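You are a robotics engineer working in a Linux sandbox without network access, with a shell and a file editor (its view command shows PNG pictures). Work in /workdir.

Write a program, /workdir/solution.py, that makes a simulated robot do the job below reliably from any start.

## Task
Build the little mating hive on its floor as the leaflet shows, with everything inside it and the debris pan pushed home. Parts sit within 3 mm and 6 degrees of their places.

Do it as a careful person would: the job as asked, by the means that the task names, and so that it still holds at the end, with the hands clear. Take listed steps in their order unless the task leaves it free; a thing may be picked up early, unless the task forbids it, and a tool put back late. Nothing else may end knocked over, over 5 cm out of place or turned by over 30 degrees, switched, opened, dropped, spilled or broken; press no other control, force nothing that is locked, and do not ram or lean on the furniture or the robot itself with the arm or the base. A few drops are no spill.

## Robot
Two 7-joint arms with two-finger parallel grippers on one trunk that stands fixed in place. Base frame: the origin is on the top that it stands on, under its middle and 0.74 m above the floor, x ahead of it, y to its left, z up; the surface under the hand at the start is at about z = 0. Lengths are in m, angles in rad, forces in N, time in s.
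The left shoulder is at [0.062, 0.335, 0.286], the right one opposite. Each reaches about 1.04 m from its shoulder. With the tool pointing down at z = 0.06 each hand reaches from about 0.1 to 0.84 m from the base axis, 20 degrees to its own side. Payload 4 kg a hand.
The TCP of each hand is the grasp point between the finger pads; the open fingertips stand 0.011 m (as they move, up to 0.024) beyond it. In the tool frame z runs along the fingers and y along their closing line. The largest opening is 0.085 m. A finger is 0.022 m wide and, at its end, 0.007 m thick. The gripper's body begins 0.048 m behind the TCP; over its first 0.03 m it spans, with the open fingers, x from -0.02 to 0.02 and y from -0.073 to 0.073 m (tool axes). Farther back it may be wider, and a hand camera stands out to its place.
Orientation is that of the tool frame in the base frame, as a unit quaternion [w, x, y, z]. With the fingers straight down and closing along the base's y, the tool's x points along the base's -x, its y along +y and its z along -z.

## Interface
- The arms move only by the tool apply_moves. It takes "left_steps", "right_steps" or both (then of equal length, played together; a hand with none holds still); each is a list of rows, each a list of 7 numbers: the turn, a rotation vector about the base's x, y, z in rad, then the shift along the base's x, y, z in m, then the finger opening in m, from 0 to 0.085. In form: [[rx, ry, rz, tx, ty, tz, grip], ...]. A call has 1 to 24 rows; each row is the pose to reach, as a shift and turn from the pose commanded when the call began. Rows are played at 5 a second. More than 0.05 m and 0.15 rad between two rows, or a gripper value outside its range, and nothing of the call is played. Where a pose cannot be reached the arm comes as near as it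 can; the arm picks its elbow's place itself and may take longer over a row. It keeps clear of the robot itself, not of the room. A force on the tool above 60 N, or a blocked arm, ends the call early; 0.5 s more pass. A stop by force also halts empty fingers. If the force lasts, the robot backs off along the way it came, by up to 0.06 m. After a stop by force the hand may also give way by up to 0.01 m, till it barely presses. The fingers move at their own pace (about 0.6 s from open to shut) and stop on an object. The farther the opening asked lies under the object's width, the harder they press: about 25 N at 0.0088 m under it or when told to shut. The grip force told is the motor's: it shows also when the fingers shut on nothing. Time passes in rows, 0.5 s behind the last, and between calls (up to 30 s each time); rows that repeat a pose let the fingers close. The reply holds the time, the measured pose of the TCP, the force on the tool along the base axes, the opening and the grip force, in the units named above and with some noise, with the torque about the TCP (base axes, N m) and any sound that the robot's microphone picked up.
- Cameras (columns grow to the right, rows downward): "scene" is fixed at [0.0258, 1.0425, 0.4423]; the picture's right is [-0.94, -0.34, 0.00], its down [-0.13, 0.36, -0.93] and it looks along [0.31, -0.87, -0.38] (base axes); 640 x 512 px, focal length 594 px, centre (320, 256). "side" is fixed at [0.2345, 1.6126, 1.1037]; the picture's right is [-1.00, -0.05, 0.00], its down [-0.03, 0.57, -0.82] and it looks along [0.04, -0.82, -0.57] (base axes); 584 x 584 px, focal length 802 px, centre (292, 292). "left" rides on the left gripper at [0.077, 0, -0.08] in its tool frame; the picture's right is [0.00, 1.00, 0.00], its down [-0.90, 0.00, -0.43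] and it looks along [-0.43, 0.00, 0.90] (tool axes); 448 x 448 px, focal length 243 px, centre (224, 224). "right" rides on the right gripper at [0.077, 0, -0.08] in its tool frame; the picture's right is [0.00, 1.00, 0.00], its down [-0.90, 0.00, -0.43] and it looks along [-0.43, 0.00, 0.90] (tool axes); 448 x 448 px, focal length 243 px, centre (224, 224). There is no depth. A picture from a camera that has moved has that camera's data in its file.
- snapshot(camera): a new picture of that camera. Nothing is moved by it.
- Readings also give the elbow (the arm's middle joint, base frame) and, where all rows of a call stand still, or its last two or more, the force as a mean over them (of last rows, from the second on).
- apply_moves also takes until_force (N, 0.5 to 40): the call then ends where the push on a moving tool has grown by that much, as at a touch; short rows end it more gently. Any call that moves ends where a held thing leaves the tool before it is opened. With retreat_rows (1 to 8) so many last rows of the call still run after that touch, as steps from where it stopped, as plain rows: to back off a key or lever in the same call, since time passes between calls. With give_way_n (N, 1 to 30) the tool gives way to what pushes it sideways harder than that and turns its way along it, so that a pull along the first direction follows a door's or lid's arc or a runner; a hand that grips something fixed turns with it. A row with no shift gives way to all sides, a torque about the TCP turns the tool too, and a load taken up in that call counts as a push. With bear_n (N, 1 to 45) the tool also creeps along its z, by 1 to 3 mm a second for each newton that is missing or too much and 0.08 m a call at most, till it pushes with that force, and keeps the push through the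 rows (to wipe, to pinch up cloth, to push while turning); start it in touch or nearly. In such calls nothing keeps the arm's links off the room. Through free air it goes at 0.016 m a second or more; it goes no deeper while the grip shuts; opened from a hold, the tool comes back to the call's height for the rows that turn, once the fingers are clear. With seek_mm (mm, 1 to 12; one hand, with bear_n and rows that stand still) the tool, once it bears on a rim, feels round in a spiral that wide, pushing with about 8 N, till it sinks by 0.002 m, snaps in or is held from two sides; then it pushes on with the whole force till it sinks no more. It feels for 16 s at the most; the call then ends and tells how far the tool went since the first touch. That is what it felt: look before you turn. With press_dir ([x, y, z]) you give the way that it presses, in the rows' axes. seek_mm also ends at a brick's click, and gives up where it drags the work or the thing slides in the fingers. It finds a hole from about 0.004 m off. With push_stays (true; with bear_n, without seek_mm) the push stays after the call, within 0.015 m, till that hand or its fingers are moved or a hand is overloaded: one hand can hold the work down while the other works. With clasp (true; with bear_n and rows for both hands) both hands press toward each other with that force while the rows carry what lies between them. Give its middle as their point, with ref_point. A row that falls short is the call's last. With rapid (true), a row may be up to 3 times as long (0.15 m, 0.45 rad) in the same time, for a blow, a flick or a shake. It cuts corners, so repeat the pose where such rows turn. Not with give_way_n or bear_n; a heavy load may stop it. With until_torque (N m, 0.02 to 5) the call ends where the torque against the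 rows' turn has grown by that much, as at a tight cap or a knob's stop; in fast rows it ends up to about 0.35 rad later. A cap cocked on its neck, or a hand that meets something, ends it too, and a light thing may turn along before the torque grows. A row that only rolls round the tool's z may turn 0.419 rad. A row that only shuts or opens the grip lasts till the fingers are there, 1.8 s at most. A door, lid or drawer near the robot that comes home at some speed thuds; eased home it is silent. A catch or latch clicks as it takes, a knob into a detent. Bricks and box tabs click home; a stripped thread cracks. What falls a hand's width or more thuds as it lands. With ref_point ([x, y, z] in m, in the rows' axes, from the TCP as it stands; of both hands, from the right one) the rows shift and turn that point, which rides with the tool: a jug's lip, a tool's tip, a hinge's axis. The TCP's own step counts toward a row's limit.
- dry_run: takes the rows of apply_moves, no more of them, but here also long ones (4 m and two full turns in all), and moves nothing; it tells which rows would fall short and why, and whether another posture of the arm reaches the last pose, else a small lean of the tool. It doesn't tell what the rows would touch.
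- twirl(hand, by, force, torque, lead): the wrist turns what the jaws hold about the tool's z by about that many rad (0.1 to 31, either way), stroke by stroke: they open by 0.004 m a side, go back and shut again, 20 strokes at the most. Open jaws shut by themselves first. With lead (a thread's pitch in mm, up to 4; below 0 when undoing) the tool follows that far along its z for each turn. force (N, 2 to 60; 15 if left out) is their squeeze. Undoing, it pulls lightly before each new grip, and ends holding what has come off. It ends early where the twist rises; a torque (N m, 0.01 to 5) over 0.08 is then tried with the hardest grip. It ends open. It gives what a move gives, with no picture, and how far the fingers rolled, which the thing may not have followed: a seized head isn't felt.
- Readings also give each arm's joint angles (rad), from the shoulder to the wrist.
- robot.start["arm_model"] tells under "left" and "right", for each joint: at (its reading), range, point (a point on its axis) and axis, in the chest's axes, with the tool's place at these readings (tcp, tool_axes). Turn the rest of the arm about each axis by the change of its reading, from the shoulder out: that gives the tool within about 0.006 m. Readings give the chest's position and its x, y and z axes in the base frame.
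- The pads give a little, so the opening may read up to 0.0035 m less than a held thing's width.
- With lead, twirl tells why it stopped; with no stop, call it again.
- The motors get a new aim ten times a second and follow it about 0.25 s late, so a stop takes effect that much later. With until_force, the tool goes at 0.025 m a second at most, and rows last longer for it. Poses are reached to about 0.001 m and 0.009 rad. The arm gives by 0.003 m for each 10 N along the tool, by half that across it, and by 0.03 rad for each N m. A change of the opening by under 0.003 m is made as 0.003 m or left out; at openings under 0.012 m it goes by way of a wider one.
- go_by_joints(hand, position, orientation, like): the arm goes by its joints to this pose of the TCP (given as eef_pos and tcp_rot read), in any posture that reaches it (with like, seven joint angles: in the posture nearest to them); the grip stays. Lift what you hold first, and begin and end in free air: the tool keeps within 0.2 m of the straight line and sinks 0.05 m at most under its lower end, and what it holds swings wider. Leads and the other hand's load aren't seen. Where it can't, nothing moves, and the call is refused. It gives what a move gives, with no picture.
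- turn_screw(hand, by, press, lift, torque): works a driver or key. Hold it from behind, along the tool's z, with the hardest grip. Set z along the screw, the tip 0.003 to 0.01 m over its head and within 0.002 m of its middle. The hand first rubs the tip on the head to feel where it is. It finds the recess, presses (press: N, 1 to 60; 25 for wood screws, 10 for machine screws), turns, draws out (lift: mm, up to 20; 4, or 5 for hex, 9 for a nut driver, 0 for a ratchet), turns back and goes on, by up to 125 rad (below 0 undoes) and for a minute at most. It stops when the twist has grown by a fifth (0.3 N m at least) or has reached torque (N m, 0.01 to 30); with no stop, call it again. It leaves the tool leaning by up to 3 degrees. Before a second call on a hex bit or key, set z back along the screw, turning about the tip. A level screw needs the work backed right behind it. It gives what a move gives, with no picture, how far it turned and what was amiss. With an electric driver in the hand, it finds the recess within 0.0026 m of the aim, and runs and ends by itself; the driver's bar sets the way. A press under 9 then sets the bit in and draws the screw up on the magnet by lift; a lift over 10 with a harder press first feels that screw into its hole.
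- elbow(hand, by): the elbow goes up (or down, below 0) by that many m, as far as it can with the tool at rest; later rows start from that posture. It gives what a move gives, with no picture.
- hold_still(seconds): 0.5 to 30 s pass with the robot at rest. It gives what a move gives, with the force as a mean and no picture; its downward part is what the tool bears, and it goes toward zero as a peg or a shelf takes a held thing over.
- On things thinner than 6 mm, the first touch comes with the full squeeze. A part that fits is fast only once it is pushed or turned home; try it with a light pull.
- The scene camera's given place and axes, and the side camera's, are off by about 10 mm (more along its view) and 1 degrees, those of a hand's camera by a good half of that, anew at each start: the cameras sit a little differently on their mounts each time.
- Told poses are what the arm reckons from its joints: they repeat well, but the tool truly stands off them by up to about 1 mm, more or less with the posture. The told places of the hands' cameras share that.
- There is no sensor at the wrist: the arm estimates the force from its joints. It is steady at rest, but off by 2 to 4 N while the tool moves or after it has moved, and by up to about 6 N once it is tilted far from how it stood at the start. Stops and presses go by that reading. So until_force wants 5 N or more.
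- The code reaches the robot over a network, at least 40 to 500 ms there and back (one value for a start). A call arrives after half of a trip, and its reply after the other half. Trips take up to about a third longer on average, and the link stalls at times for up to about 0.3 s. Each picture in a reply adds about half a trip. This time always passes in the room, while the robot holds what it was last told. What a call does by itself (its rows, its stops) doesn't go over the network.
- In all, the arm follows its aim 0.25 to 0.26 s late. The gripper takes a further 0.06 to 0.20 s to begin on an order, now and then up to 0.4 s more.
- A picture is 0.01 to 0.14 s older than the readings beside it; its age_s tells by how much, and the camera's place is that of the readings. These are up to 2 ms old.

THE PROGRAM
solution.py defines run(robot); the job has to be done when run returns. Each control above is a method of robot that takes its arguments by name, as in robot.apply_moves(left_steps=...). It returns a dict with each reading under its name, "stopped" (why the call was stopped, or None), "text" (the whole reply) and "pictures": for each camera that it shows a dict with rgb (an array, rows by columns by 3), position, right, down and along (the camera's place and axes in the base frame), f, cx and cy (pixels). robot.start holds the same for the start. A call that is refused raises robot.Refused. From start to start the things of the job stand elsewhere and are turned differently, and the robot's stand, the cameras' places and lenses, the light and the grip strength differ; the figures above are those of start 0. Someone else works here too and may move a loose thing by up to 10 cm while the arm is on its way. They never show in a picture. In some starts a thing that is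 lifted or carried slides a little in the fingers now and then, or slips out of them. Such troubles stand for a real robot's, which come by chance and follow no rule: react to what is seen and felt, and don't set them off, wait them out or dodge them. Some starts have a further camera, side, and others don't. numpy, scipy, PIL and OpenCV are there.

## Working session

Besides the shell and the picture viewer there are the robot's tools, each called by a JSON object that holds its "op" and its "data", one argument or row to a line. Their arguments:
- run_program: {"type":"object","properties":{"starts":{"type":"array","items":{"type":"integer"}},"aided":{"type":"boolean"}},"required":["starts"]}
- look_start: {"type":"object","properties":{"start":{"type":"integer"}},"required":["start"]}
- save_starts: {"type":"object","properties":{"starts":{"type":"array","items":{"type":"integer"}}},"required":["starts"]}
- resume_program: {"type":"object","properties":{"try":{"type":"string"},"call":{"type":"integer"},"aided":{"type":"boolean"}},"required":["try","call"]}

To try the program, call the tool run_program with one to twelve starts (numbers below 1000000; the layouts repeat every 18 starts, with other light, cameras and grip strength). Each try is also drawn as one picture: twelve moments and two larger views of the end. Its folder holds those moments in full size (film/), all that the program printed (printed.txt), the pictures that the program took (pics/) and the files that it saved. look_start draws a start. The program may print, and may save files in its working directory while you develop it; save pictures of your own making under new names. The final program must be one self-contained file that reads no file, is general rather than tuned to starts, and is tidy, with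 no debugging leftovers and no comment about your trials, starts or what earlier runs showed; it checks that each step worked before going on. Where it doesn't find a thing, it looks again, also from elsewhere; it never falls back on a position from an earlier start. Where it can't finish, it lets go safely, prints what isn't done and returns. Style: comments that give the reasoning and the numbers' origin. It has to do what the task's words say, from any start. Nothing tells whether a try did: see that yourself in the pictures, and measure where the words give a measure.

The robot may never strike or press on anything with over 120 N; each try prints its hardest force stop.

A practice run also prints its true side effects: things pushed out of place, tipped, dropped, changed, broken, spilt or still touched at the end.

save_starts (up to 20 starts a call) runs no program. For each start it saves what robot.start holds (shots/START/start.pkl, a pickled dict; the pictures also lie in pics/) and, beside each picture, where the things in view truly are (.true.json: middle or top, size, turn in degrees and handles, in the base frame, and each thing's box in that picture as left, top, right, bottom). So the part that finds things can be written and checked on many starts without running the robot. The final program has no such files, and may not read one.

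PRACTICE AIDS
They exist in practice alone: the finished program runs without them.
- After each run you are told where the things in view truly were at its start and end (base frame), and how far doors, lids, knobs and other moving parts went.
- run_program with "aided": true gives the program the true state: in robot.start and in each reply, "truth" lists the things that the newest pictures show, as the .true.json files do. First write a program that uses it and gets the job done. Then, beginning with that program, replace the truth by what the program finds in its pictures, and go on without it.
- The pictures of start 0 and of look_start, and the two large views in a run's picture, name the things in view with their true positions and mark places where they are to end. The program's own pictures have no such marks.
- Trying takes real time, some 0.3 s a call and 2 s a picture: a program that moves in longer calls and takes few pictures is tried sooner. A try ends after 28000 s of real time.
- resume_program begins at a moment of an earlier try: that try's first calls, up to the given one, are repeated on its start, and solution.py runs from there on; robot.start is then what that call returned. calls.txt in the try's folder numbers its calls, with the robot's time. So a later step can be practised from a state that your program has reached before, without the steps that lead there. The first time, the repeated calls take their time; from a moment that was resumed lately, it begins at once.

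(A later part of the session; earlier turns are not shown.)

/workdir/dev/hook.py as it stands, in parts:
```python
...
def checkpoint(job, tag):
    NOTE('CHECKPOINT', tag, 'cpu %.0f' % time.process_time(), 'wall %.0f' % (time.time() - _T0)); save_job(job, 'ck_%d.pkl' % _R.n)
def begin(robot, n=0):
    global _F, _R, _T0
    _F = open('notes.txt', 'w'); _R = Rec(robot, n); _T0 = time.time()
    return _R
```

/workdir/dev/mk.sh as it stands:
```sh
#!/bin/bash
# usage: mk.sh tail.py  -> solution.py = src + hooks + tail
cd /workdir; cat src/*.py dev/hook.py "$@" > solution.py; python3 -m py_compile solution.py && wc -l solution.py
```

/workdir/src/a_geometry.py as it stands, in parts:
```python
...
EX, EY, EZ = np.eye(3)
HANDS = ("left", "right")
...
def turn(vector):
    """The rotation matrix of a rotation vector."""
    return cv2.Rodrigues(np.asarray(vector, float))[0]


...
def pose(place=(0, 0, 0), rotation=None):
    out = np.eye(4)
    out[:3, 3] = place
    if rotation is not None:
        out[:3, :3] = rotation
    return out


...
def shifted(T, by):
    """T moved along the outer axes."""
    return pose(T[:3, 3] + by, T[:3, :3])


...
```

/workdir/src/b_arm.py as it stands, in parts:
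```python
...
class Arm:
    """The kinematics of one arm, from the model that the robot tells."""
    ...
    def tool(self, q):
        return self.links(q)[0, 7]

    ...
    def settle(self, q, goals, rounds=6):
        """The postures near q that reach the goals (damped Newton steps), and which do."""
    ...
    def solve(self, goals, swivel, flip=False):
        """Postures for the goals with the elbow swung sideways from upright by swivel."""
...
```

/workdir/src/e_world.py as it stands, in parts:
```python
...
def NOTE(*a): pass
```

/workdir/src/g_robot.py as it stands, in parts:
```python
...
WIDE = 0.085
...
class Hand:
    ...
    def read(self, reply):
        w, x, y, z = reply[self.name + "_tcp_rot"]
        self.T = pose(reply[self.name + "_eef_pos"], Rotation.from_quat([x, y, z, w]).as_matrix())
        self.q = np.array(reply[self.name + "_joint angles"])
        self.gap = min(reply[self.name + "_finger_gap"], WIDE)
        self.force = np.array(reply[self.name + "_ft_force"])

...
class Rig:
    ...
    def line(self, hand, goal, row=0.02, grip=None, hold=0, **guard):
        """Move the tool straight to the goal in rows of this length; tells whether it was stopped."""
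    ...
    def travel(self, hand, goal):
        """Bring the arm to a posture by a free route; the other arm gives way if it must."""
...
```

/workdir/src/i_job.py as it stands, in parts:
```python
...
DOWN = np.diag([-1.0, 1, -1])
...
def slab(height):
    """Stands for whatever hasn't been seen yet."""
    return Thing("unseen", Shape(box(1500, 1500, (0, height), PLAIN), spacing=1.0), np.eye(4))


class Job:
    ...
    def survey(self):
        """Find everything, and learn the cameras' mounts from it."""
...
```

```bash
cd /workdir; cat src/h_transfer.py src/i_job.py dev/hook.py dev/off.py; cat /tmp/t8.py
```

```text
# ----------------------------------------------------------------------------
# Choosing how a thing is taken from one place to another.
# ----------------------------------------------------------------------------
# How one grasp works out at one place: the arm's postures along the way, the
# opening of the jaws there, and the cost.
Fit = collections.namedtuple("Fit", "way postures opening cost")
Transfer = collections.namedtuple("Transfer", "hand grasp take give cost")

# By how much the jaws open wider than the thing, with what that costs: to come down
# round a thing takes more room than to let go of it.
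TO_TAKE = (24 * MM, 0), (14 * MM, 0.4), (8 * MM, 1.2)
TO_GIVE = (12 * MM, 0), (6 * MM, 0.2), (3.5 * MM, 0.6)


def fits(rig, hand, part, way, numbers, margins, standing_at=None, without=()):
    """Which of the part's grasps (by number) work all along a way of its poses.

    The way starts where the part rests, and the open hand comes or goes straight above that.
    """
    all_grasps = GRASPS[part.shape]
    numbers = np.array(list(numbers), int)
    if len(numbers) == 0:
        return {}
    tools = way @ np.array([all_grasps[i].tool for i in numbers])[:, None]
    widths = np.array([all_grasps[i].width for i in numbers])
    leans = np.arccos(np.clip(-tools[:, 0, 2, 2], -1, 1))
    costs = np.where(leans < 1.35, (leans / 0.55) ** 2, np.inf)
    space = rig.space(hand, [part, *without], whole=False)
    space.load, space.gap = NO_BALLS, WIDE / 2
    resting = Thing(part.name, part.shape, way[0] if standing_at is None else standing_at)
    openings = np.zeros(len(numbers))
    for width in np.unique(widths):
        these = np.flatnonzero((widths == width) & np.isfinite(costs))
        shut = room_from_things(placed(tools[these], finger_balls(width)), space.things).min(1)
        above = tools[these, :1] + np.array([0, 0.012, 0.025, 0.05, 0.08])[:, None, None] * np.outer(np.eye(4)[2], np.eye(4)[3])
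        body = room_from_things(placed(np.hstack([above, tools[these]]), HAND_BALLS), space.things).min(1)
        body = np.minimum(body, room_from_things(placed(above, HAND_BALLS), [resting]).min(1)) - 2 * MM
        best = np.full(len(these), np.inf)
        for margin, cost in margins:
            todo = np.flatnonzero((best > cost + 0.3) & (np.minimum(shut, body) > MM))
            opening = min(width + margin, WIDE)
            balls = placed(above[todo], finger_balls(opening))
            room = np.minimum.reduce([room_from_things(balls, space.things).min(1), shut[todo], body[todo]])
            # Beside the thing itself the open fingers have only the room that their opening gives.
            feasible = (room > MM) & (room_from_things(balls, [resting]).min(1) > MM)
            total = np.where(feasible, cost + 150 * (5 * MM - room).clip(0), np.inf)
            openings[these[todo[total < best[todo]]]] = opening
            best[todo] = np.minimum(best[todo], total)
        costs[these] += best
    good = np.flatnonzero(np.isfinite(costs))
    postures, arm_costs = space.postures(tools[good])
    return {numbers[i]: Fit(way, q, openings[i], costs[i] + cost) for i, q, cost in zip(good, postures, arm_costs) if np.isfinite(cost)}


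def cheapest(tables):
    """For each grasp the best of its fits in several tables."""
    best = {}
    for table, extra in tables:
        for number, found in table.items():
            if number not in best or found.cost + extra < best[number].cost:
                best[number] = found._replace(cost=found.cost + extra)
    return best


def takings(rig, hand, part, at=None, numbers=None):
    """The grasps by which the hand can pick the part up.

    It is lifted clear of everything (150 mm) if the arm reaches that far, else of the
    racks' pegs.  A light thing that lies at the end of the arm's reach may also be met
    askew, since the closing jaws square it up.
    """
    at = part.T if at is None else at
    numbers = range(len(GRASPS[part.shape])) if numbers is None else numbers
    high = fits(rig, hand, part, raised(at, [0, 0.07, 0.15]), numbers, TO_TAKE)
    rest = [number for number in numbers if number not in high]
    tables = [(high, 0), (fits(rig, hand, part, raised(at, [0, 0.05]), rest, TO_TAKE), 0.8)]
    if part.shape in (BLOCK, CANDY) and not any(table for table, _ in tables):
        for askew in -0.25, 0.25, -0.5, 0.5:
            way = raised(pose(at[:3, 3], turn(EZ * askew) @ at[:3, :3]), [0, 0.05])
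            tables.append((fits(rig, hand, part, way, numbers, [(45 * MM, 0)], at), 1 + 4 * abs(askew)))
    return cheapest(tables)


def transfers(rig, part, ways, takes=None):
    """All the ways to bring the part along one of these ways to its end, the best first."""
    found = []
    for hand in rig.hands:
        take = takings(rig, hand, part) if takes is None else takes[hand]
        give = cheapest([(fits(rig, hand, part, way, take, TO_GIVE), 0) for way in ways])
        for number, end in give.items():
            grasp = GRASPS[part.shape][number]
            swing = np.linalg.norm((take[number].postures[-1] - end.postures[-1]) * LEVERS)
            found.append(Transfer(hand, grasp, take[number], end, grasp.cost + take[number].cost + end.cost + 0.2 * swing))
    return sorted(found, key=lambda transfer: transfer.cost)


# ----------------------------------------------------------------------------
# The leaflet's steps.
# ----------------------------------------------------------------------------
# seat: the part's pose on the floor.  turns: into how many equal turns about its upright
# it fits.  entry: how far above the seat the close fit begins.  drop: how far above the
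# seat it is let go, where the fingers can't follow.
Step = collections.namedtuple("Step", "shape seat turns entry drop")


def step(shape, x, y, z, yaw=0.0, turns=2, entry=0, drop=0):
    return Step(shape, flat(x * MM, y * MM, yaw, z * MM), turns, entry * MM, drop * MM)


STEPS = [
    step(PAN, 0, -2, 2, turns=1, drop=2),
    step(FEEDER, 58.4, 0, DECK, entry=4),
    step(CANDY, 58.4, 0, DECK + 2.5, entry=77.5, drop=56),
    step(END_WALL, 98, 0, DECK, np.pi / 2, entry=100),
    step(ENTRANCE_WALL, -98, 0, DECK, np.pi / 2, entry=100),
    step(SIDE_WALL, 0, 58, DECK, turns=1, entry=100),
    step(SIDE_WALL, 0, -58, DECK, turns=1, entry=100),
    step(EXCLUDER, 23.9, 0, DECK, entry=10),
    step(BLOCK, -111, 0, DECK, entry=4),
    *(step(FRAME, x, 0, EAVES - 10 - 77, entry=10, drop=2.5) for x in (-0.1, -33.2, -66.1)),
    step(CROWN, 0, 0, EAVES, turns=1, entry=8),
    step(CELL, -49.6, 0, EAVES + 6 - 31, turns=6, entry=31),
    step(ROOF, 0, 0, 117, entry=31),
]


def ways_in(step, floor):
    """For each way round that the part fits: its poses from where it is let go out to free air."""
    if step.shape is PAN:
        # Out along the slot, till the far rim is 10 mm clear of the floor, and then up.
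        offsets = np.array([(0, 0, 2), (0, -65, 2), (0, -130, 2), (0, -140, 40)]) * MM
    elif step.shape is BLOCK:
        # Its pocket lies only 3 mm off the entrance wall, so it comes in from outside.
        offsets = np.array([(0, 0, 0), (0, 0, 10), (-20, 0, 35), (-20, 0, 80)]) * MM
    else:
        # Straight up till it is 22 mm over the pins, or over what it is set on.
        top = max(0.134 - step.seat[2, 3], step.entry) + 22 * MM
        offsets = np.linspace(step.drop, top, 3)[:, None] * EZ
    return [floor @ np.array([shifted(step.seat, by) for by in offsets]) @ flat(0, 0, 2 * np.pi * i / step.turns)
            for i in range(step.turns)]

# ----------------------------------------------------------------------------
# The job.
# ----------------------------------------------------------------------------
DOWN = np.diag([-1.0, 1, -1])
# In the jaws a thing lies flat against the pads, but may slide and turn between them.
IN_JAWS = np.array([0.004, 0.08, 0.008, 4 * MM, 0.6 * MM, 4 * MM])
# A part on the hive may sit a little askew or high.
ON_HIVE = np.array([0.02, 0.02, 0.03, 2 * MM, 2 * MM, 3 * MM])


def slab(height):
    """Stands for whatever hasn't been seen yet."""
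    return Thing("unseen", Shape(box(1500, 1500, (0, height), PLAIN), spacing=1.0), np.eye(4))


class Job:
    def __init__(self, robot):
        self.world = World()
        self.rig = Rig(robot, self.world)
        self.floor = self.world.floor

    # ---- Looking round ----

    def survey(self):
        """Find everything, and learn the cameras' mounts from it."""
        world, rig = self.world, self.rig
        # The leaflet, 265 mm high, is the tallest thing to be met.
        world.scene = [slab(270)]
        views = []
        for hand in rig.hands:
            rig.line(hand, shifted(hand.T, EZ * max(0, 0.42 - hand.T[2, 3])), 0.04, WIDE)
        # The hand that is farthest over on the other's side goes first.
        order = sorted(rig.hands, key=lambda h: h.T[1, 3] * np.sign(h.arm.shoulder[1]))
        for hand in order:
            posture = hand.arm.solve(pose((0.33, 0.2 * np.sign(hand.arm.shoulder[1]), 0.45), DOWN), 0)[0][0]
            rig.travel(hand, np.r_[posture[:6], 2.4 * np.sign(hand.q[6])])
        for hand in order:
            start = hand.q
            for quarter in range(4):
                rig.swing(hand, start - quarter * np.pi / 2 * np.sign(start[6]) * np.eye(7)[6])
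                views.append(rig.picture(hand))
            hand.camera.learn_table(views[-4:])
        world.scene = []
        world.find(world.room, views)
        large = [world.floor, world.wall_rack, world.frame_rack, world.crown, world.pan, world.roof]
        for thing in large:
            world.guess(thing, views)
        self.calibrate(views, (8, 7, 6, 5, 4, 3, 2, 2, 1.5))
        for thing in [world.room] + large:
            if thing in world.scene and not world.confirm(thing, views):
                world.forget(thing)
        self.search([world.room, *large, world.feeder, world.candy, world.block, world.cell], views, [world.stand])
        # Close and slanting views of the floor fix the mounts along their lines of sight.
        corners = carry(self.floor.T, FLOOR.balls[:12, :3])
        for hand in order:
            for side in 1, -1:
                wanted = unit(EZ + side * 0.7 * EY)
                views.append(rig.look(corners, 0.27, [hand], lambda directions: 3 * (1 - directions @ wanted)))
        views = [view for view in views if view]
        self.calibrate(views, (4, 3, 2, 1.5, 1.5, 1.5))
        for thing in world.crown, *world.side_walls:
            world.orient(thing, views, world.scene)

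    def calibrate(self, views, reaches):
        parts = [thing for thing in self.world.scene if thing.shape in GRASPS]
        free = {thing.on or thing: standing(10 * MM, 0.1) for thing in parts}
        free.update({thing: standing(0.5 * MM, 0.01) for thing in parts if thing.on})
        fit(views, self.world.scene, free, reaches, True, parts)
        for view in views:
            view.camera.doubt = 2 * MM
            view.mask_robot()

    def search(self, things, views, optional=(), near=None):
        """Find these things in the views, looking further where the table has been seen worst."""
        world, rig = self.world, self.rig
        places = np.mgrid[-0.3:1.15:0.04, -1:1:0.04, 0.02:1].reshape(3, -1).T
        for _ in range(12):
            for thing in [*things, *optional]:
                if thing not in world.scene and views:
                    world.find(thing, views, RESTS.get(thing.shape, UPRIGHT), near)
            missing = [thing for thing in things if thing not in world.scene]
            spots = places[world.on_table(places[:, :2], 0.04)]
            spots = spots[room_from_things(np.c_[spots + 0.03 * EZ, 0 * spots[:, 0]][:, None], world.scene) > 0.03]
            spots = spots[room_from_balls(np.c_[spots, 0 * spots[:, 0]][:, None], np.vstack([POLE_BALLS] + [h.column() for h in rig.hands])) > 0.01]
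            seen = np.zeros(len(spots))
            for view in views:
                points = carry(inverse(view.T), spots)
                seen += view.visible(points, world.scene) * (0.6 / np.linalg.norm(points, axis=1)) ** 2
            need = np.exp(-seen) * (1 if near is None else np.exp(-np.linalg.norm(spots - near[0], axis=1) ** 2 / near[1] ** 2))
            if not missing:
                return
            apart_squared = ((spots[:, None] - spots) ** 2).sum(2)
            middle = (np.exp(-apart_squared / 0.15 ** 2) @ need).argmax()
            patch = spots[np.argsort(apart_squared[middle] / need)[:12]]
            world.scene.append(slab(150))
            view = rig.look(patch + 0.15 * EZ, 0.25)
            world.scene.pop()
            views += [view] if view else []
            places = places if view else places[np.linalg.norm(places - spots[middle], axis=1) > 0.15]
        raise Trouble("not found: " + ", ".join(thing.name for thing in missing))

# ======== development hooks (not part of the final program) ========
import pickle, time, os, sys, io, traceback
np.set_printoptions(precision=4, suppress=True, linewidth=200)
_F = None
def NOTE(*a):
    def f(x):
        if isinstance(x, np.ndarray) and x.shape == (4, 4): return '<%.1f %.1f %.1f yaw %.2f tilt %.2f>' % (*(x[:3, 3] * 1000), np.degrees(yaw_of(x)), np.degrees(np.arccos(min(1, abs(x[2, 2])))))
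        if isinstance(x, (float, np.floating)): return '%.3g' % x
        return str(x)
    if _F: _F.write('[%d] ' % _R.n + ' '.join(f(x) for x in a) + '\n'); _F.flush()
class Rec:
    def __init__(s, r, n=0):
        s.r = r; s.start = r.start; s.Refused = r.Refused; s.n = n; s.truth = {}; s.f = open('rec.pkl', 'wb') if not getattr(r, 'replay', 0) else None
        s.dump(('start', {}, {k: v for k, v in r.start.items() if k != 'pictures'}))
    def dump(s, x):
        if s.f: pickle.dump(x, s.f); s.f.flush()
    def __getattr__(s, name):
        def call(**kw):
            s.n += 1
            try: rep = getattr(s.r, name)(**kw)
            except s.Refused as e:
                s.dump((name, kw, str(e))); NOTE('REFUSED', name, e); raise
            s.dump((name, kw, rep))
            if rep.get('stopped'): NOTE('stopped', name, rep['stopped'])
            if 'truth' in rep: s.truth = rep['truth']
            s.last = rep
            return rep
        return call
_SHAPES = {k: v for k, v in list(globals().items()) if isinstance(v, Shape)}
def save_job(job, name):
    class P(pickle.Pickler):
        def persistent_id(s, o):
            if isinstance(o, Rec): return 'robot'
            if isinstance(o, Shape):
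                for k, v in _SHAPES.items():
                    if v is o: return k
            if isinstance(o, type) and globals().get(o.__name__) is o: return o.__name__
    with open(name, 'wb') as f: P(f).dump(job)
def load_job(name, robot):
    class U(pickle.Unpickler):
        def persistent_load(s, k): return robot if k == 'robot' else globals()[k]
    return U(open(name, 'rb')).load()
def checkpoint(job, tag):
    NOTE('CHECKPOINT', tag, 'cpu %.0f' % time.process_time(), 'wall %.0f' % (time.time() - _T0)); save_job(job, 'ck_%d.pkl' % _R.n)
def begin(robot, n=0):
    global _F, _R, _T0
    _F = open('notes.txt', 'w'); _R = Rec(robot, n); _T0 = time.time()
    return _R
"""offline helpers on top of the src modules"""
import sys,glob,pickle,time,os
os.environ['OMP_NUM_THREADS']='1'
for f in sorted(glob.glob('/workdir/src/*.py')): exec(compile(open(f).read(),f,'exec'))
sys.path.insert(0,'/workdir/dev')
from layouts import things as true_things
np.set_printoptions(precision=4,suppress=True,linewidth=200)
SH={'hive floor':(FLOOR,(16.5,0)),'debris pan':(PAN,(0,13.5)),'notched side wall':(SIDE_WALL,(0,0)),'entrance wall':(ENTRANCE_WALL,(0,0)),'end wall':(END_WALL,(0,0)),'wax frame':(FRAME,(0,0)),'queen excluder':(EXCLUDER,(0,0)),'feeder':(FEEDER,(0,0)),'bee candy':(CANDY,(0,0)),'crown board':(CROWN,(0,0)),'queen cell':(CELL,(0,0)),'entrance block':(BLOCK,(0,0)),'hive roof':(ROOF,(0,0))}
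def from_truth(ts):
    out=[]
    for t in ts:
        sh,o=SH[t['name']]; z=t['foot_top_z'][0]
        out.append(Thing(t['name'],sh,flat(*t['centre'][:2],np.radians(t['yaw']),z)@pose((o[0]*MM,o[1]*MM,0))))
    return out
def overlay(v,scene,sc=2,box=None,mask=True,only=None):
    im=cv2.resize(v.rgb,None,fx=sc,fy=sc,interpolation=cv2.INTER_CUBIC); im=(255*(im/255.)**0.75).astype(np.uint8)
    if mask:
        m=cv2.resize((v.robot<9).astype(np.uint8),None,fx=sc,fy=sc,interpolation=cv2.INTER_NEAREST)
        im[(m-cv2.erode(m,np.ones((3,3))))>0]=(255,0,255)
    for t in (only or scene):
        e=v.edges_of(t,scene); p=v.pixels(carry(inverse(v.T)@t.T,e[:,:3]))
        for q in p: cv2.circle(im,tuple(int(round(x)) for x in (q+.5)*sc-.5),0 if sc<3 else 1,(0,255,255),-1)
    if box: im=im[box[1]*sc:box[3]*sc,box[0]*sc:box[2]*sc]
    return im
def save(ims,cols=2,name='/tmp/s.png'):
    h=max(i.shape[0] for i in ims); w=max(i.shape[1] for i in ims); rows=(len(ims)+cols-1)//cols
    W=np.zeros((rows*(h+4),cols*(w+4),3),np.uint8)
    for k,i in enumerate(ims): y,x=(k//cols)*(h+4),(k%cols)*(w+4); W[y:y+i.shape[0],x:x+i.shape[1]]=i
    cv2.imwrite(name,W[...,::-1])
def old_views(path,layout,cams=None):
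    st=pickle.load(open(f'/workdir/shots/{layout}/start.pkl','rb')); arms={h:Arm(st,h) for h in HANDS}
    cams=cams or {h:Camera() for h in HANDS}; out=[]
    for l in pickle.load(open(path,'rb')):
        balls=np.vstack([POLE_BALLS]+[arms[h].balls(np.array(l['last'][h+'_joint angles']),l['last'][h+'_finger_gap'])[0] for h in HANDS])
        v=View(l['pic'],cams[l['hand']],balls); v.tag=l['tag']; v.hand=l['hand']; v.truth=l.get('truth'); v.tool=pose(*l['pose']); out.append(v)
    return out,cams
def groups():
    wr=Thing('wall rack',WALL_RACK,np.eye(4)); fr=Thing('frame rack',FRAME_RACK,np.eye(4))
    return wr,fr
class FakeRobot:
    class Refused(Exception): pass
    def __init__(s,st): s.start=st
ROOMS={}
def true_world(L):
    W=World(); tr=from_truth(true_things(L)); used=[]
    for t in W.things:
        c=[x for x in tr if x.shape is t.shape and x not in used]
        if c and t.on is None: t.T=c[0].T
    W.wall_rack.T=[x for x in tr if x.shape is ENTRANCE_WALL][0].T@flat(0,.066,z=-.008)
    W.frame_rack.T=[x for x in tr if x.shape is EXCLUDER][0].T@flat(-.069,0,z=-.008)
    W.scene=[t for t in W.things if t not in (W.table,W.stand,W.room,W.leaflet)]
    if os.path.exists('/workdir/dev/rooms.pkl'):
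        r=pickle.load(open('/workdir/dev/rooms.pkl','rb')).get(L)
        if r is not None:
            W.room.T=r[0]; W.scene+=[W.room,W.leaflet]
            if r[1] is not None: W.stand.T=r[1]; W.scene.append(W.stand)
    return W,Rig(FakeRobot(pickle.load(open(f'/workdir/shots/{L}/start.pkl','rb'))),W)
exec(open('/workdir/dev/off.py').read())
for L in eval(sys.argv[1]):
    W,rig=true_world(L); print('==',L); done=[]
    for st in STEPS:
        t0=time.time(); part=[t for t in W.scene if t.shape is st.shape and t not in done][0]
        takes={h:takings(rig,h,part) for h in rig.hands}
        tr=transfers(rig,part,ways_in(st,W.floor.T),takes)
        b=tr[0] if tr else None
        print(f'{part.name:15s} {time.time()-t0:.1f}s',[len(v) for v in takes.values()],len(tr),b and (b.hand.name,'cost %.1f take %.1f give %.1f'%(b.cost,b.take.cost,b.give.cost),'lean %.0f'%np.degrees(np.arccos(-b.grasp.tool[2,2])),(b.grasp.tool[:3,3]*1000).round().tolist(),round(b.take.opening*1000),round(b.give.opening*1000)))
        part.on=W.floor; part.at=st.seat; done.append(part)
```

```bash
cd /workdir; cat >> dev/off.py <<'EOF'
class KinRobot:
    """kinematics only"""
    class Refused(Exception): pass
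    def __init__(s,st):
        s.start=st; s.arms={h:Arm(st,h) for h in HANDS}; s.q={h:np.array(st[h+'_joint angles']) for h in HANDS}; s.gap={h:.085 for h in HANDS}; s.n=0; s.t=0; s.log=[]; s.width=lambda h:0
    def rep(s):
        r={'stopped':None}; s.n+=1
        for h in HANDS:
            T=s.arms[h].tool(s.q[h]); x,y,z,w=Rotation.from_matrix(T[:3,:3]).as_quat()
            r.update({h+'_eef_pos':T[:3,3].tolist(),h+'_tcp_rot':[w,x,y,z],h+'_joint angles':s.q[h].tolist(),h+'_finger_gap':s.gap[h],h+'_ft_force':[0,0,0],h+'_grasp_force':0})
        return r
    def hold_still(s,seconds): s.t+=seconds; return s.rep()
    def go_by_joints(s,hand,position,orientation,like):
        s.t+=abs(s.q[hand]-like).max()/0.33; s.q[hand]=np.array(like); return s.rep()
    def apply_moves(s,left_steps=None,right_steps=None,**kw):
        for h,rows in zip(HANDS,(left_steps,right_steps)):
            if rows:
                T0=s.arms[h].tool(s.q[h]); s.t+=len(rows)/5+.5
                for r in rows:
                    g=pose(T0[:3,3]+r[3:6],turn(r[:3])@T0[:3,:3]); q,ok=s.arms[h].settle(s.q[h][None],g[None],10)
                    s.q[h]=q[0].clip(s.arms[h].low,s.arms[h].high); s.gap[h]=max(r[6],s.width(h))
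        return s.rep()
EOF
cat > /tmp/t9.py <<'EOF'
exec(open('/workdir/dev/off.py').read())
for H in (270,200):
  for L in range(18):
    r=KinRobot(pickle.load(open(f'/workdir/shots/{L}/start.pkl','rb'))); job=Job(r); world,rig=job.world,job.rig
    world.scene=[slab(H)]
    try:
        for hand in rig.hands: rig.line(hand, shifted(hand.T, EZ * max(0, 0.42 - hand.T[2, 3])), 0.04, WIDE)
        order = sorted(rig.hands, key=lambda h: h.T[1, 3] * np.sign(h.arm.shoulder[1]))
        for hand in order:
            posture = hand.arm.solve(pose((0.33, 0.2 * np.sign(hand.arm.shoulder[1]), 0.45), DOWN), 0)[0][0]
            rig.travel(hand, np.r_[posture[:6], 2.4 * np.sign(hand.q[6])])
        print(H,L,'ok',r.n,round(r.t),end=' | ')
    except Trouble as e: print(H,L,'FAIL',end=' | ')
  print()
EOF
python3 /tmp/t9.py
```

```text
270 0 FAIL | 270 1 FAIL | 270 2 FAIL | 270 3 FAIL | 270 4 FAIL | 270 5 FAIL | 270 6 FAIL | 270 7 FAIL | 270 8 FAIL | 270 9 FAIL | 270 10 FAIL | 270 11 FAIL | 270 12 FAIL | 270 13 FAIL | 270 14 FAIL | 270 15 FAIL | 270 16 FAIL | 270 17 FAIL | 
200 0 ok 4 8 | 200 1 ok 4 8 | 200 2 ok 4 8 | 200 3 ok 4 8 | 200 4 ok 4 7 | 200 5 ok 4 6 | 200 6 ok 4 6 | 200 7 ok 4 11 | 200 8 ok 5 13 | 200 9 ok 4 7 | 200 10 ok 4 8 | 200 11 ok 4 8 | 200 12 ok 4 8 | 200 13 ok 4 7 | 200 14 ok 4 9 | 200 15 ok 4 9 | 200 16 ok 4 9 | 200 17 ok 4 9 | 
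```

```bash
cd /workdir; python3 - <<'EOF'
import re
p='src/i_job.py'; s=open(p).read()
s=s.replace("""        # The leaflet, 265 mm high, is the tallest thing to be met.
        world.scene = [slab(270)]""","""        # Till the table has been seen, the hands stay high and the limbs over 200 mm.
        world.scene = [slab(200)]""")
open(p,'w').write(s)
EOF
cat > /tmp/tail.py <<'EOF'
def run(robot):
    r = begin(robot); job = Job(r)
    try: job.survey()
    except Exception: NOTE(traceback.format_exc()); print('FAILED')
    for t in job.world.scene: NOTE('is', t.name, t.T)
    for h in job.rig.hands: NOTE(h.name, h.camera.error * 1000)
    checkpoint(job, 'survey')
EOF
dev/mk.sh /tmp/tail.py
```

```text
1593 solution.py
```

{"op": "run_program", "data": {
  "starts": [1,3,11],
  "aided": true
}}

```text
start 1: the program ran to its end; ended at 108 s after 42 calls; force stops 0; side effects: none; picture: runs/012_start1/film.png
truly, at the start (base frame, m): hive floor middle [0.243, 0.09, 0.067], turned 87.0 degrees; debris pan middle [0.448, 0.322, 0.014], turned -95.0 degrees; notched side wall middle [0.264, 0.388, 0.058], turned -94.0 degrees; notched side wall middle [0.308, 0.385, 0.058], turned -94.0 degrees; entrance wall middle [0.176, 0.394, 0.058], turned -94.0 degrees; end wall middle [0.22, 0.391, 0.058], turned -94.0 degrees; wax frame middle [0.231, -0.194, 0.051], turned -97.0 degrees; wax frame middle [0.237, -0.148, 0.051], turned -97.0 degrees; wax frame middle [0.243, -0.103, 0.051], turned -97.0 degrees; queen excluder middle [0.226, -0.24, 0.057], turned -97.0 degrees; feeder middle [0.404, -0.157, 0.04], turned -4.0 degrees; bee candy middle [0.026, -0.139, 0.017], turned 146.0 degrees; crown board middle [0.417, 0.634, 0.011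], turned 85.0 degrees; queen cell middle [0.395, 0.429, 0.022], turned 115.0 degrees; entrance block middle [0.205, 0.581, 0.012], turned -60.0 degrees; hive roof middle [0.53, -0.422, 0.029], turned -108.0 degrees
truly, at the end (base frame, m): hive floor middle [0.243, 0.09, 0.067], turned 87.0 degrees; debris pan middle [0.448, 0.322, 0.014], turned -95.0 degrees; notched side wall middle [0.264, 0.388, 0.058], turned -94.0 degrees; notched side wall middle [0.308, 0.385, 0.058], turned -94.0 degrees; entrance wall middle [0.176, 0.394, 0.058], turned -94.0 degrees; end wall middle [0.22, 0.391, 0.058], turned -94.0 degrees; wax frame middle [0.231, -0.194, 0.051], turned -97.0 degrees; wax frame middle [0.237, -0.148, 0.051], turned -97.0 degrees; wax frame middle [0.243, -0.103, 0.051], turned -97.0 degrees; queen excluder middle [0.226, -0.24, 0.057], turned -97.0 degrees; feeder middle [0.404, -0.157, 0.04], turned -4.0 degrees; bee candy middle [0.026, -0.139, 0.017], turned 146.0 degrees; crown board middle [0.417, 0.634, 0.011], turned 85.0 degrees; queen cell middle [0.395, 0.429, 0.022], turned 115.0 degrees; entrance block middle [0.205, 0.581, 0.012], turned -60.0 degrees; hive roof middle [0.53, -0.422, 0.029], turned -108.0 degrees

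start 3: the program ran to its end; ended at 131 s after 43 calls; force stops 0; side effects: none; picture: runs/012_start3/film.png
truly, at the start (base frame, m): hive floor middle [0.487, -0.157, 0.067], turned -99.0 degrees; debris pan middle [0.401, 0.112, 0.014], turned -85.0 degrees; notched side wall middle [0.184, -0.137, 0.058], turned -12.0 degrees; notched side wall middle [0.192, -0.094, 0.058], turned -12.0 degrees; entrance wall middle [0.166, -0.223, 0.058], turned -12.0 degrees; end wall middle [0.175, -0.18, 0.058], turned -12.0 degrees; wax frame middle [0.745, -0.169, 0.051], turned -6.0 degrees; wax frame middle [0.699, -0.164, 0.051], turned -6.0 degrees; wax frame middle [0.653, -0.159, 0.051], turned -6.0 degrees; queen excluder middle [0.79, -0.174, 0.057], turned -6.0 degrees; feeder middle [0.717, 0.069, 0.04], turned 80.0 degrees; bee candy middle [0.608, 0.046, 0.017], turned 87.0 degrees; crown board middle [0.163, 0.082, 0.011], turned 108.0 degrees; queen cell middle [-0.122, -0.056, 0.022], turned 43.0 degrees; entrance block middle [0.03, -0.239, 0.012], turned -179.0 degrees; hive roof middle [0.912, -0.014, 0.029], turned -88.0 degrees
truly, at the end (base frame, m): hive floor middle [0.487, -0.157, 0.067], turned -99.0 degrees; debris pan middle [0.401, 0.112, 0.014], turned -85.0 degrees; notched side wall middle [0.184, -0.137, 0.058], turned -12.0 degrees; notched side wall middle [0.192, -0.094, 0.058], turned -12.0 degrees; entrance wall middle [0.166, -0.223, 0.058], turned -12.0 degrees; end wall middle [0.175, -0.18, 0.058], turned -12.0 degrees; wax frame middle [0.745, -0.169, 0.051], turned -6.0 degrees; wax frame middle [0.699, -0.164, 0.051], turned -6.0 degrees; wax frame middle [0.653, -0.159, 0.051], turned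 -6.0 degrees; queen excluder middle [0.79, -0.174, 0.057], turned -6.0 degrees; feeder middle [0.717, 0.069, 0.04], turned 80.0 degrees; bee candy middle [0.608, 0.046, 0.017], turned 87.0 degrees; crown board middle [0.163, 0.082, 0.011], turned 108.0 degrees; queen cell middle [-0.122, -0.056, 0.022], turned 43.0 degrees; entrance block middle [0.03, -0.239, 0.012], turned -179.0 degrees; hive roof middle [0.912, -0.014, 0.029], turned -88.0 degrees

start 11: the program ran to its end; ended at 214 s after 77 calls; force stops 10, the hardest at 68 N; side effects: none; picture: runs/012_start11/film.png
truly, at the start (base frame, m): hive floor middle [0.445, 0.285, 0.067], turned 99.0 degrees; debris pan middle [0.673, -0.066, 0.014], turned 168.0 degrees; notched side wall middle [0.706, 0.154, 0.058], turned 155.0 degrees; notched side wall middle [0.687, 0.115, 0.058], turned 155.0 degrees; entrance wall middle [0.743, 0.234, 0.058], turned 155.0 degrees; end wall middle [0.724, 0.194, 0.058], turned 155.0 degrees; wax frame middle [0.222, 0.188, 0.051], turned -174.0 degrees; wax frame middle [0.268, 0.193, 0.051], turned -174.0 degrees; wax frame middle [0.314, 0.198, 0.051], turned -174.0 degrees; queen excluder middle [0.177, 0.182, 0.057], turned -174.0 degrees; feeder middle [0.048, 0.182, 0.04], turned 38.0 degrees; bee candy middle [-0.002, -0.112, 0.017], turned -152.0 degrees; crown board middle [0.99, -0.007, 0.011], turned 134.0 degrees; queen cell middle [0.975, 0.323, 0.022], turned -171.0 degrees; entrance block middle [1.048, 0.286, 0.012], turned 61.0 degrees; hive roof middle [0.202, -0.038, 0.029], turned 98.0 degrees
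truly, at the end (base frame, m): hive floor middle [0.445, 0.285, 0.067], turned 99.0 degrees; debris pan middle [0.673, -0.066, 0.014], turned 168.0 degrees; notched side wall middle [0.706, 0.154, 0.058], turned 155.0 degrees; notched side wall middle [0.687, 0.115, 0.058], turned 155.0 degrees; entrance wall middle [0.743, 0.234, 0.058], turned 155.0 degrees; end wall middle [0.724, 0.194, 0.058], turned 155.0 degrees; wax frame middle [0.222, 0.188, 0.051], turned -174.0 degrees; wax frame middle [0.268, 0.193, 0.051], turned -174.0 degrees; wax frame middle [0.314, 0.198, 0.051], turned -174.0 degrees; queen excluder middle [0.177, 0.182, 0.057], turned -174.0 degrees; feeder middle [0.048, 0.182, 0.04], turned 38.0 degrees; bee candy middle [-0.002, -0.112, 0.017], turned -152.0 degrees; crown board middle [0.99, -0.007, 0.011], turned 134.0 degrees; queen cell middle [0.975, 0.323, 0.022], turned -171.0 degrees; entrance block middle [1.048, 0.286, 0.012], turned 61.0 degrees; hive roof middle [0.202, -0.038, 0.029], turned 98.0 degrees
FAILED
```

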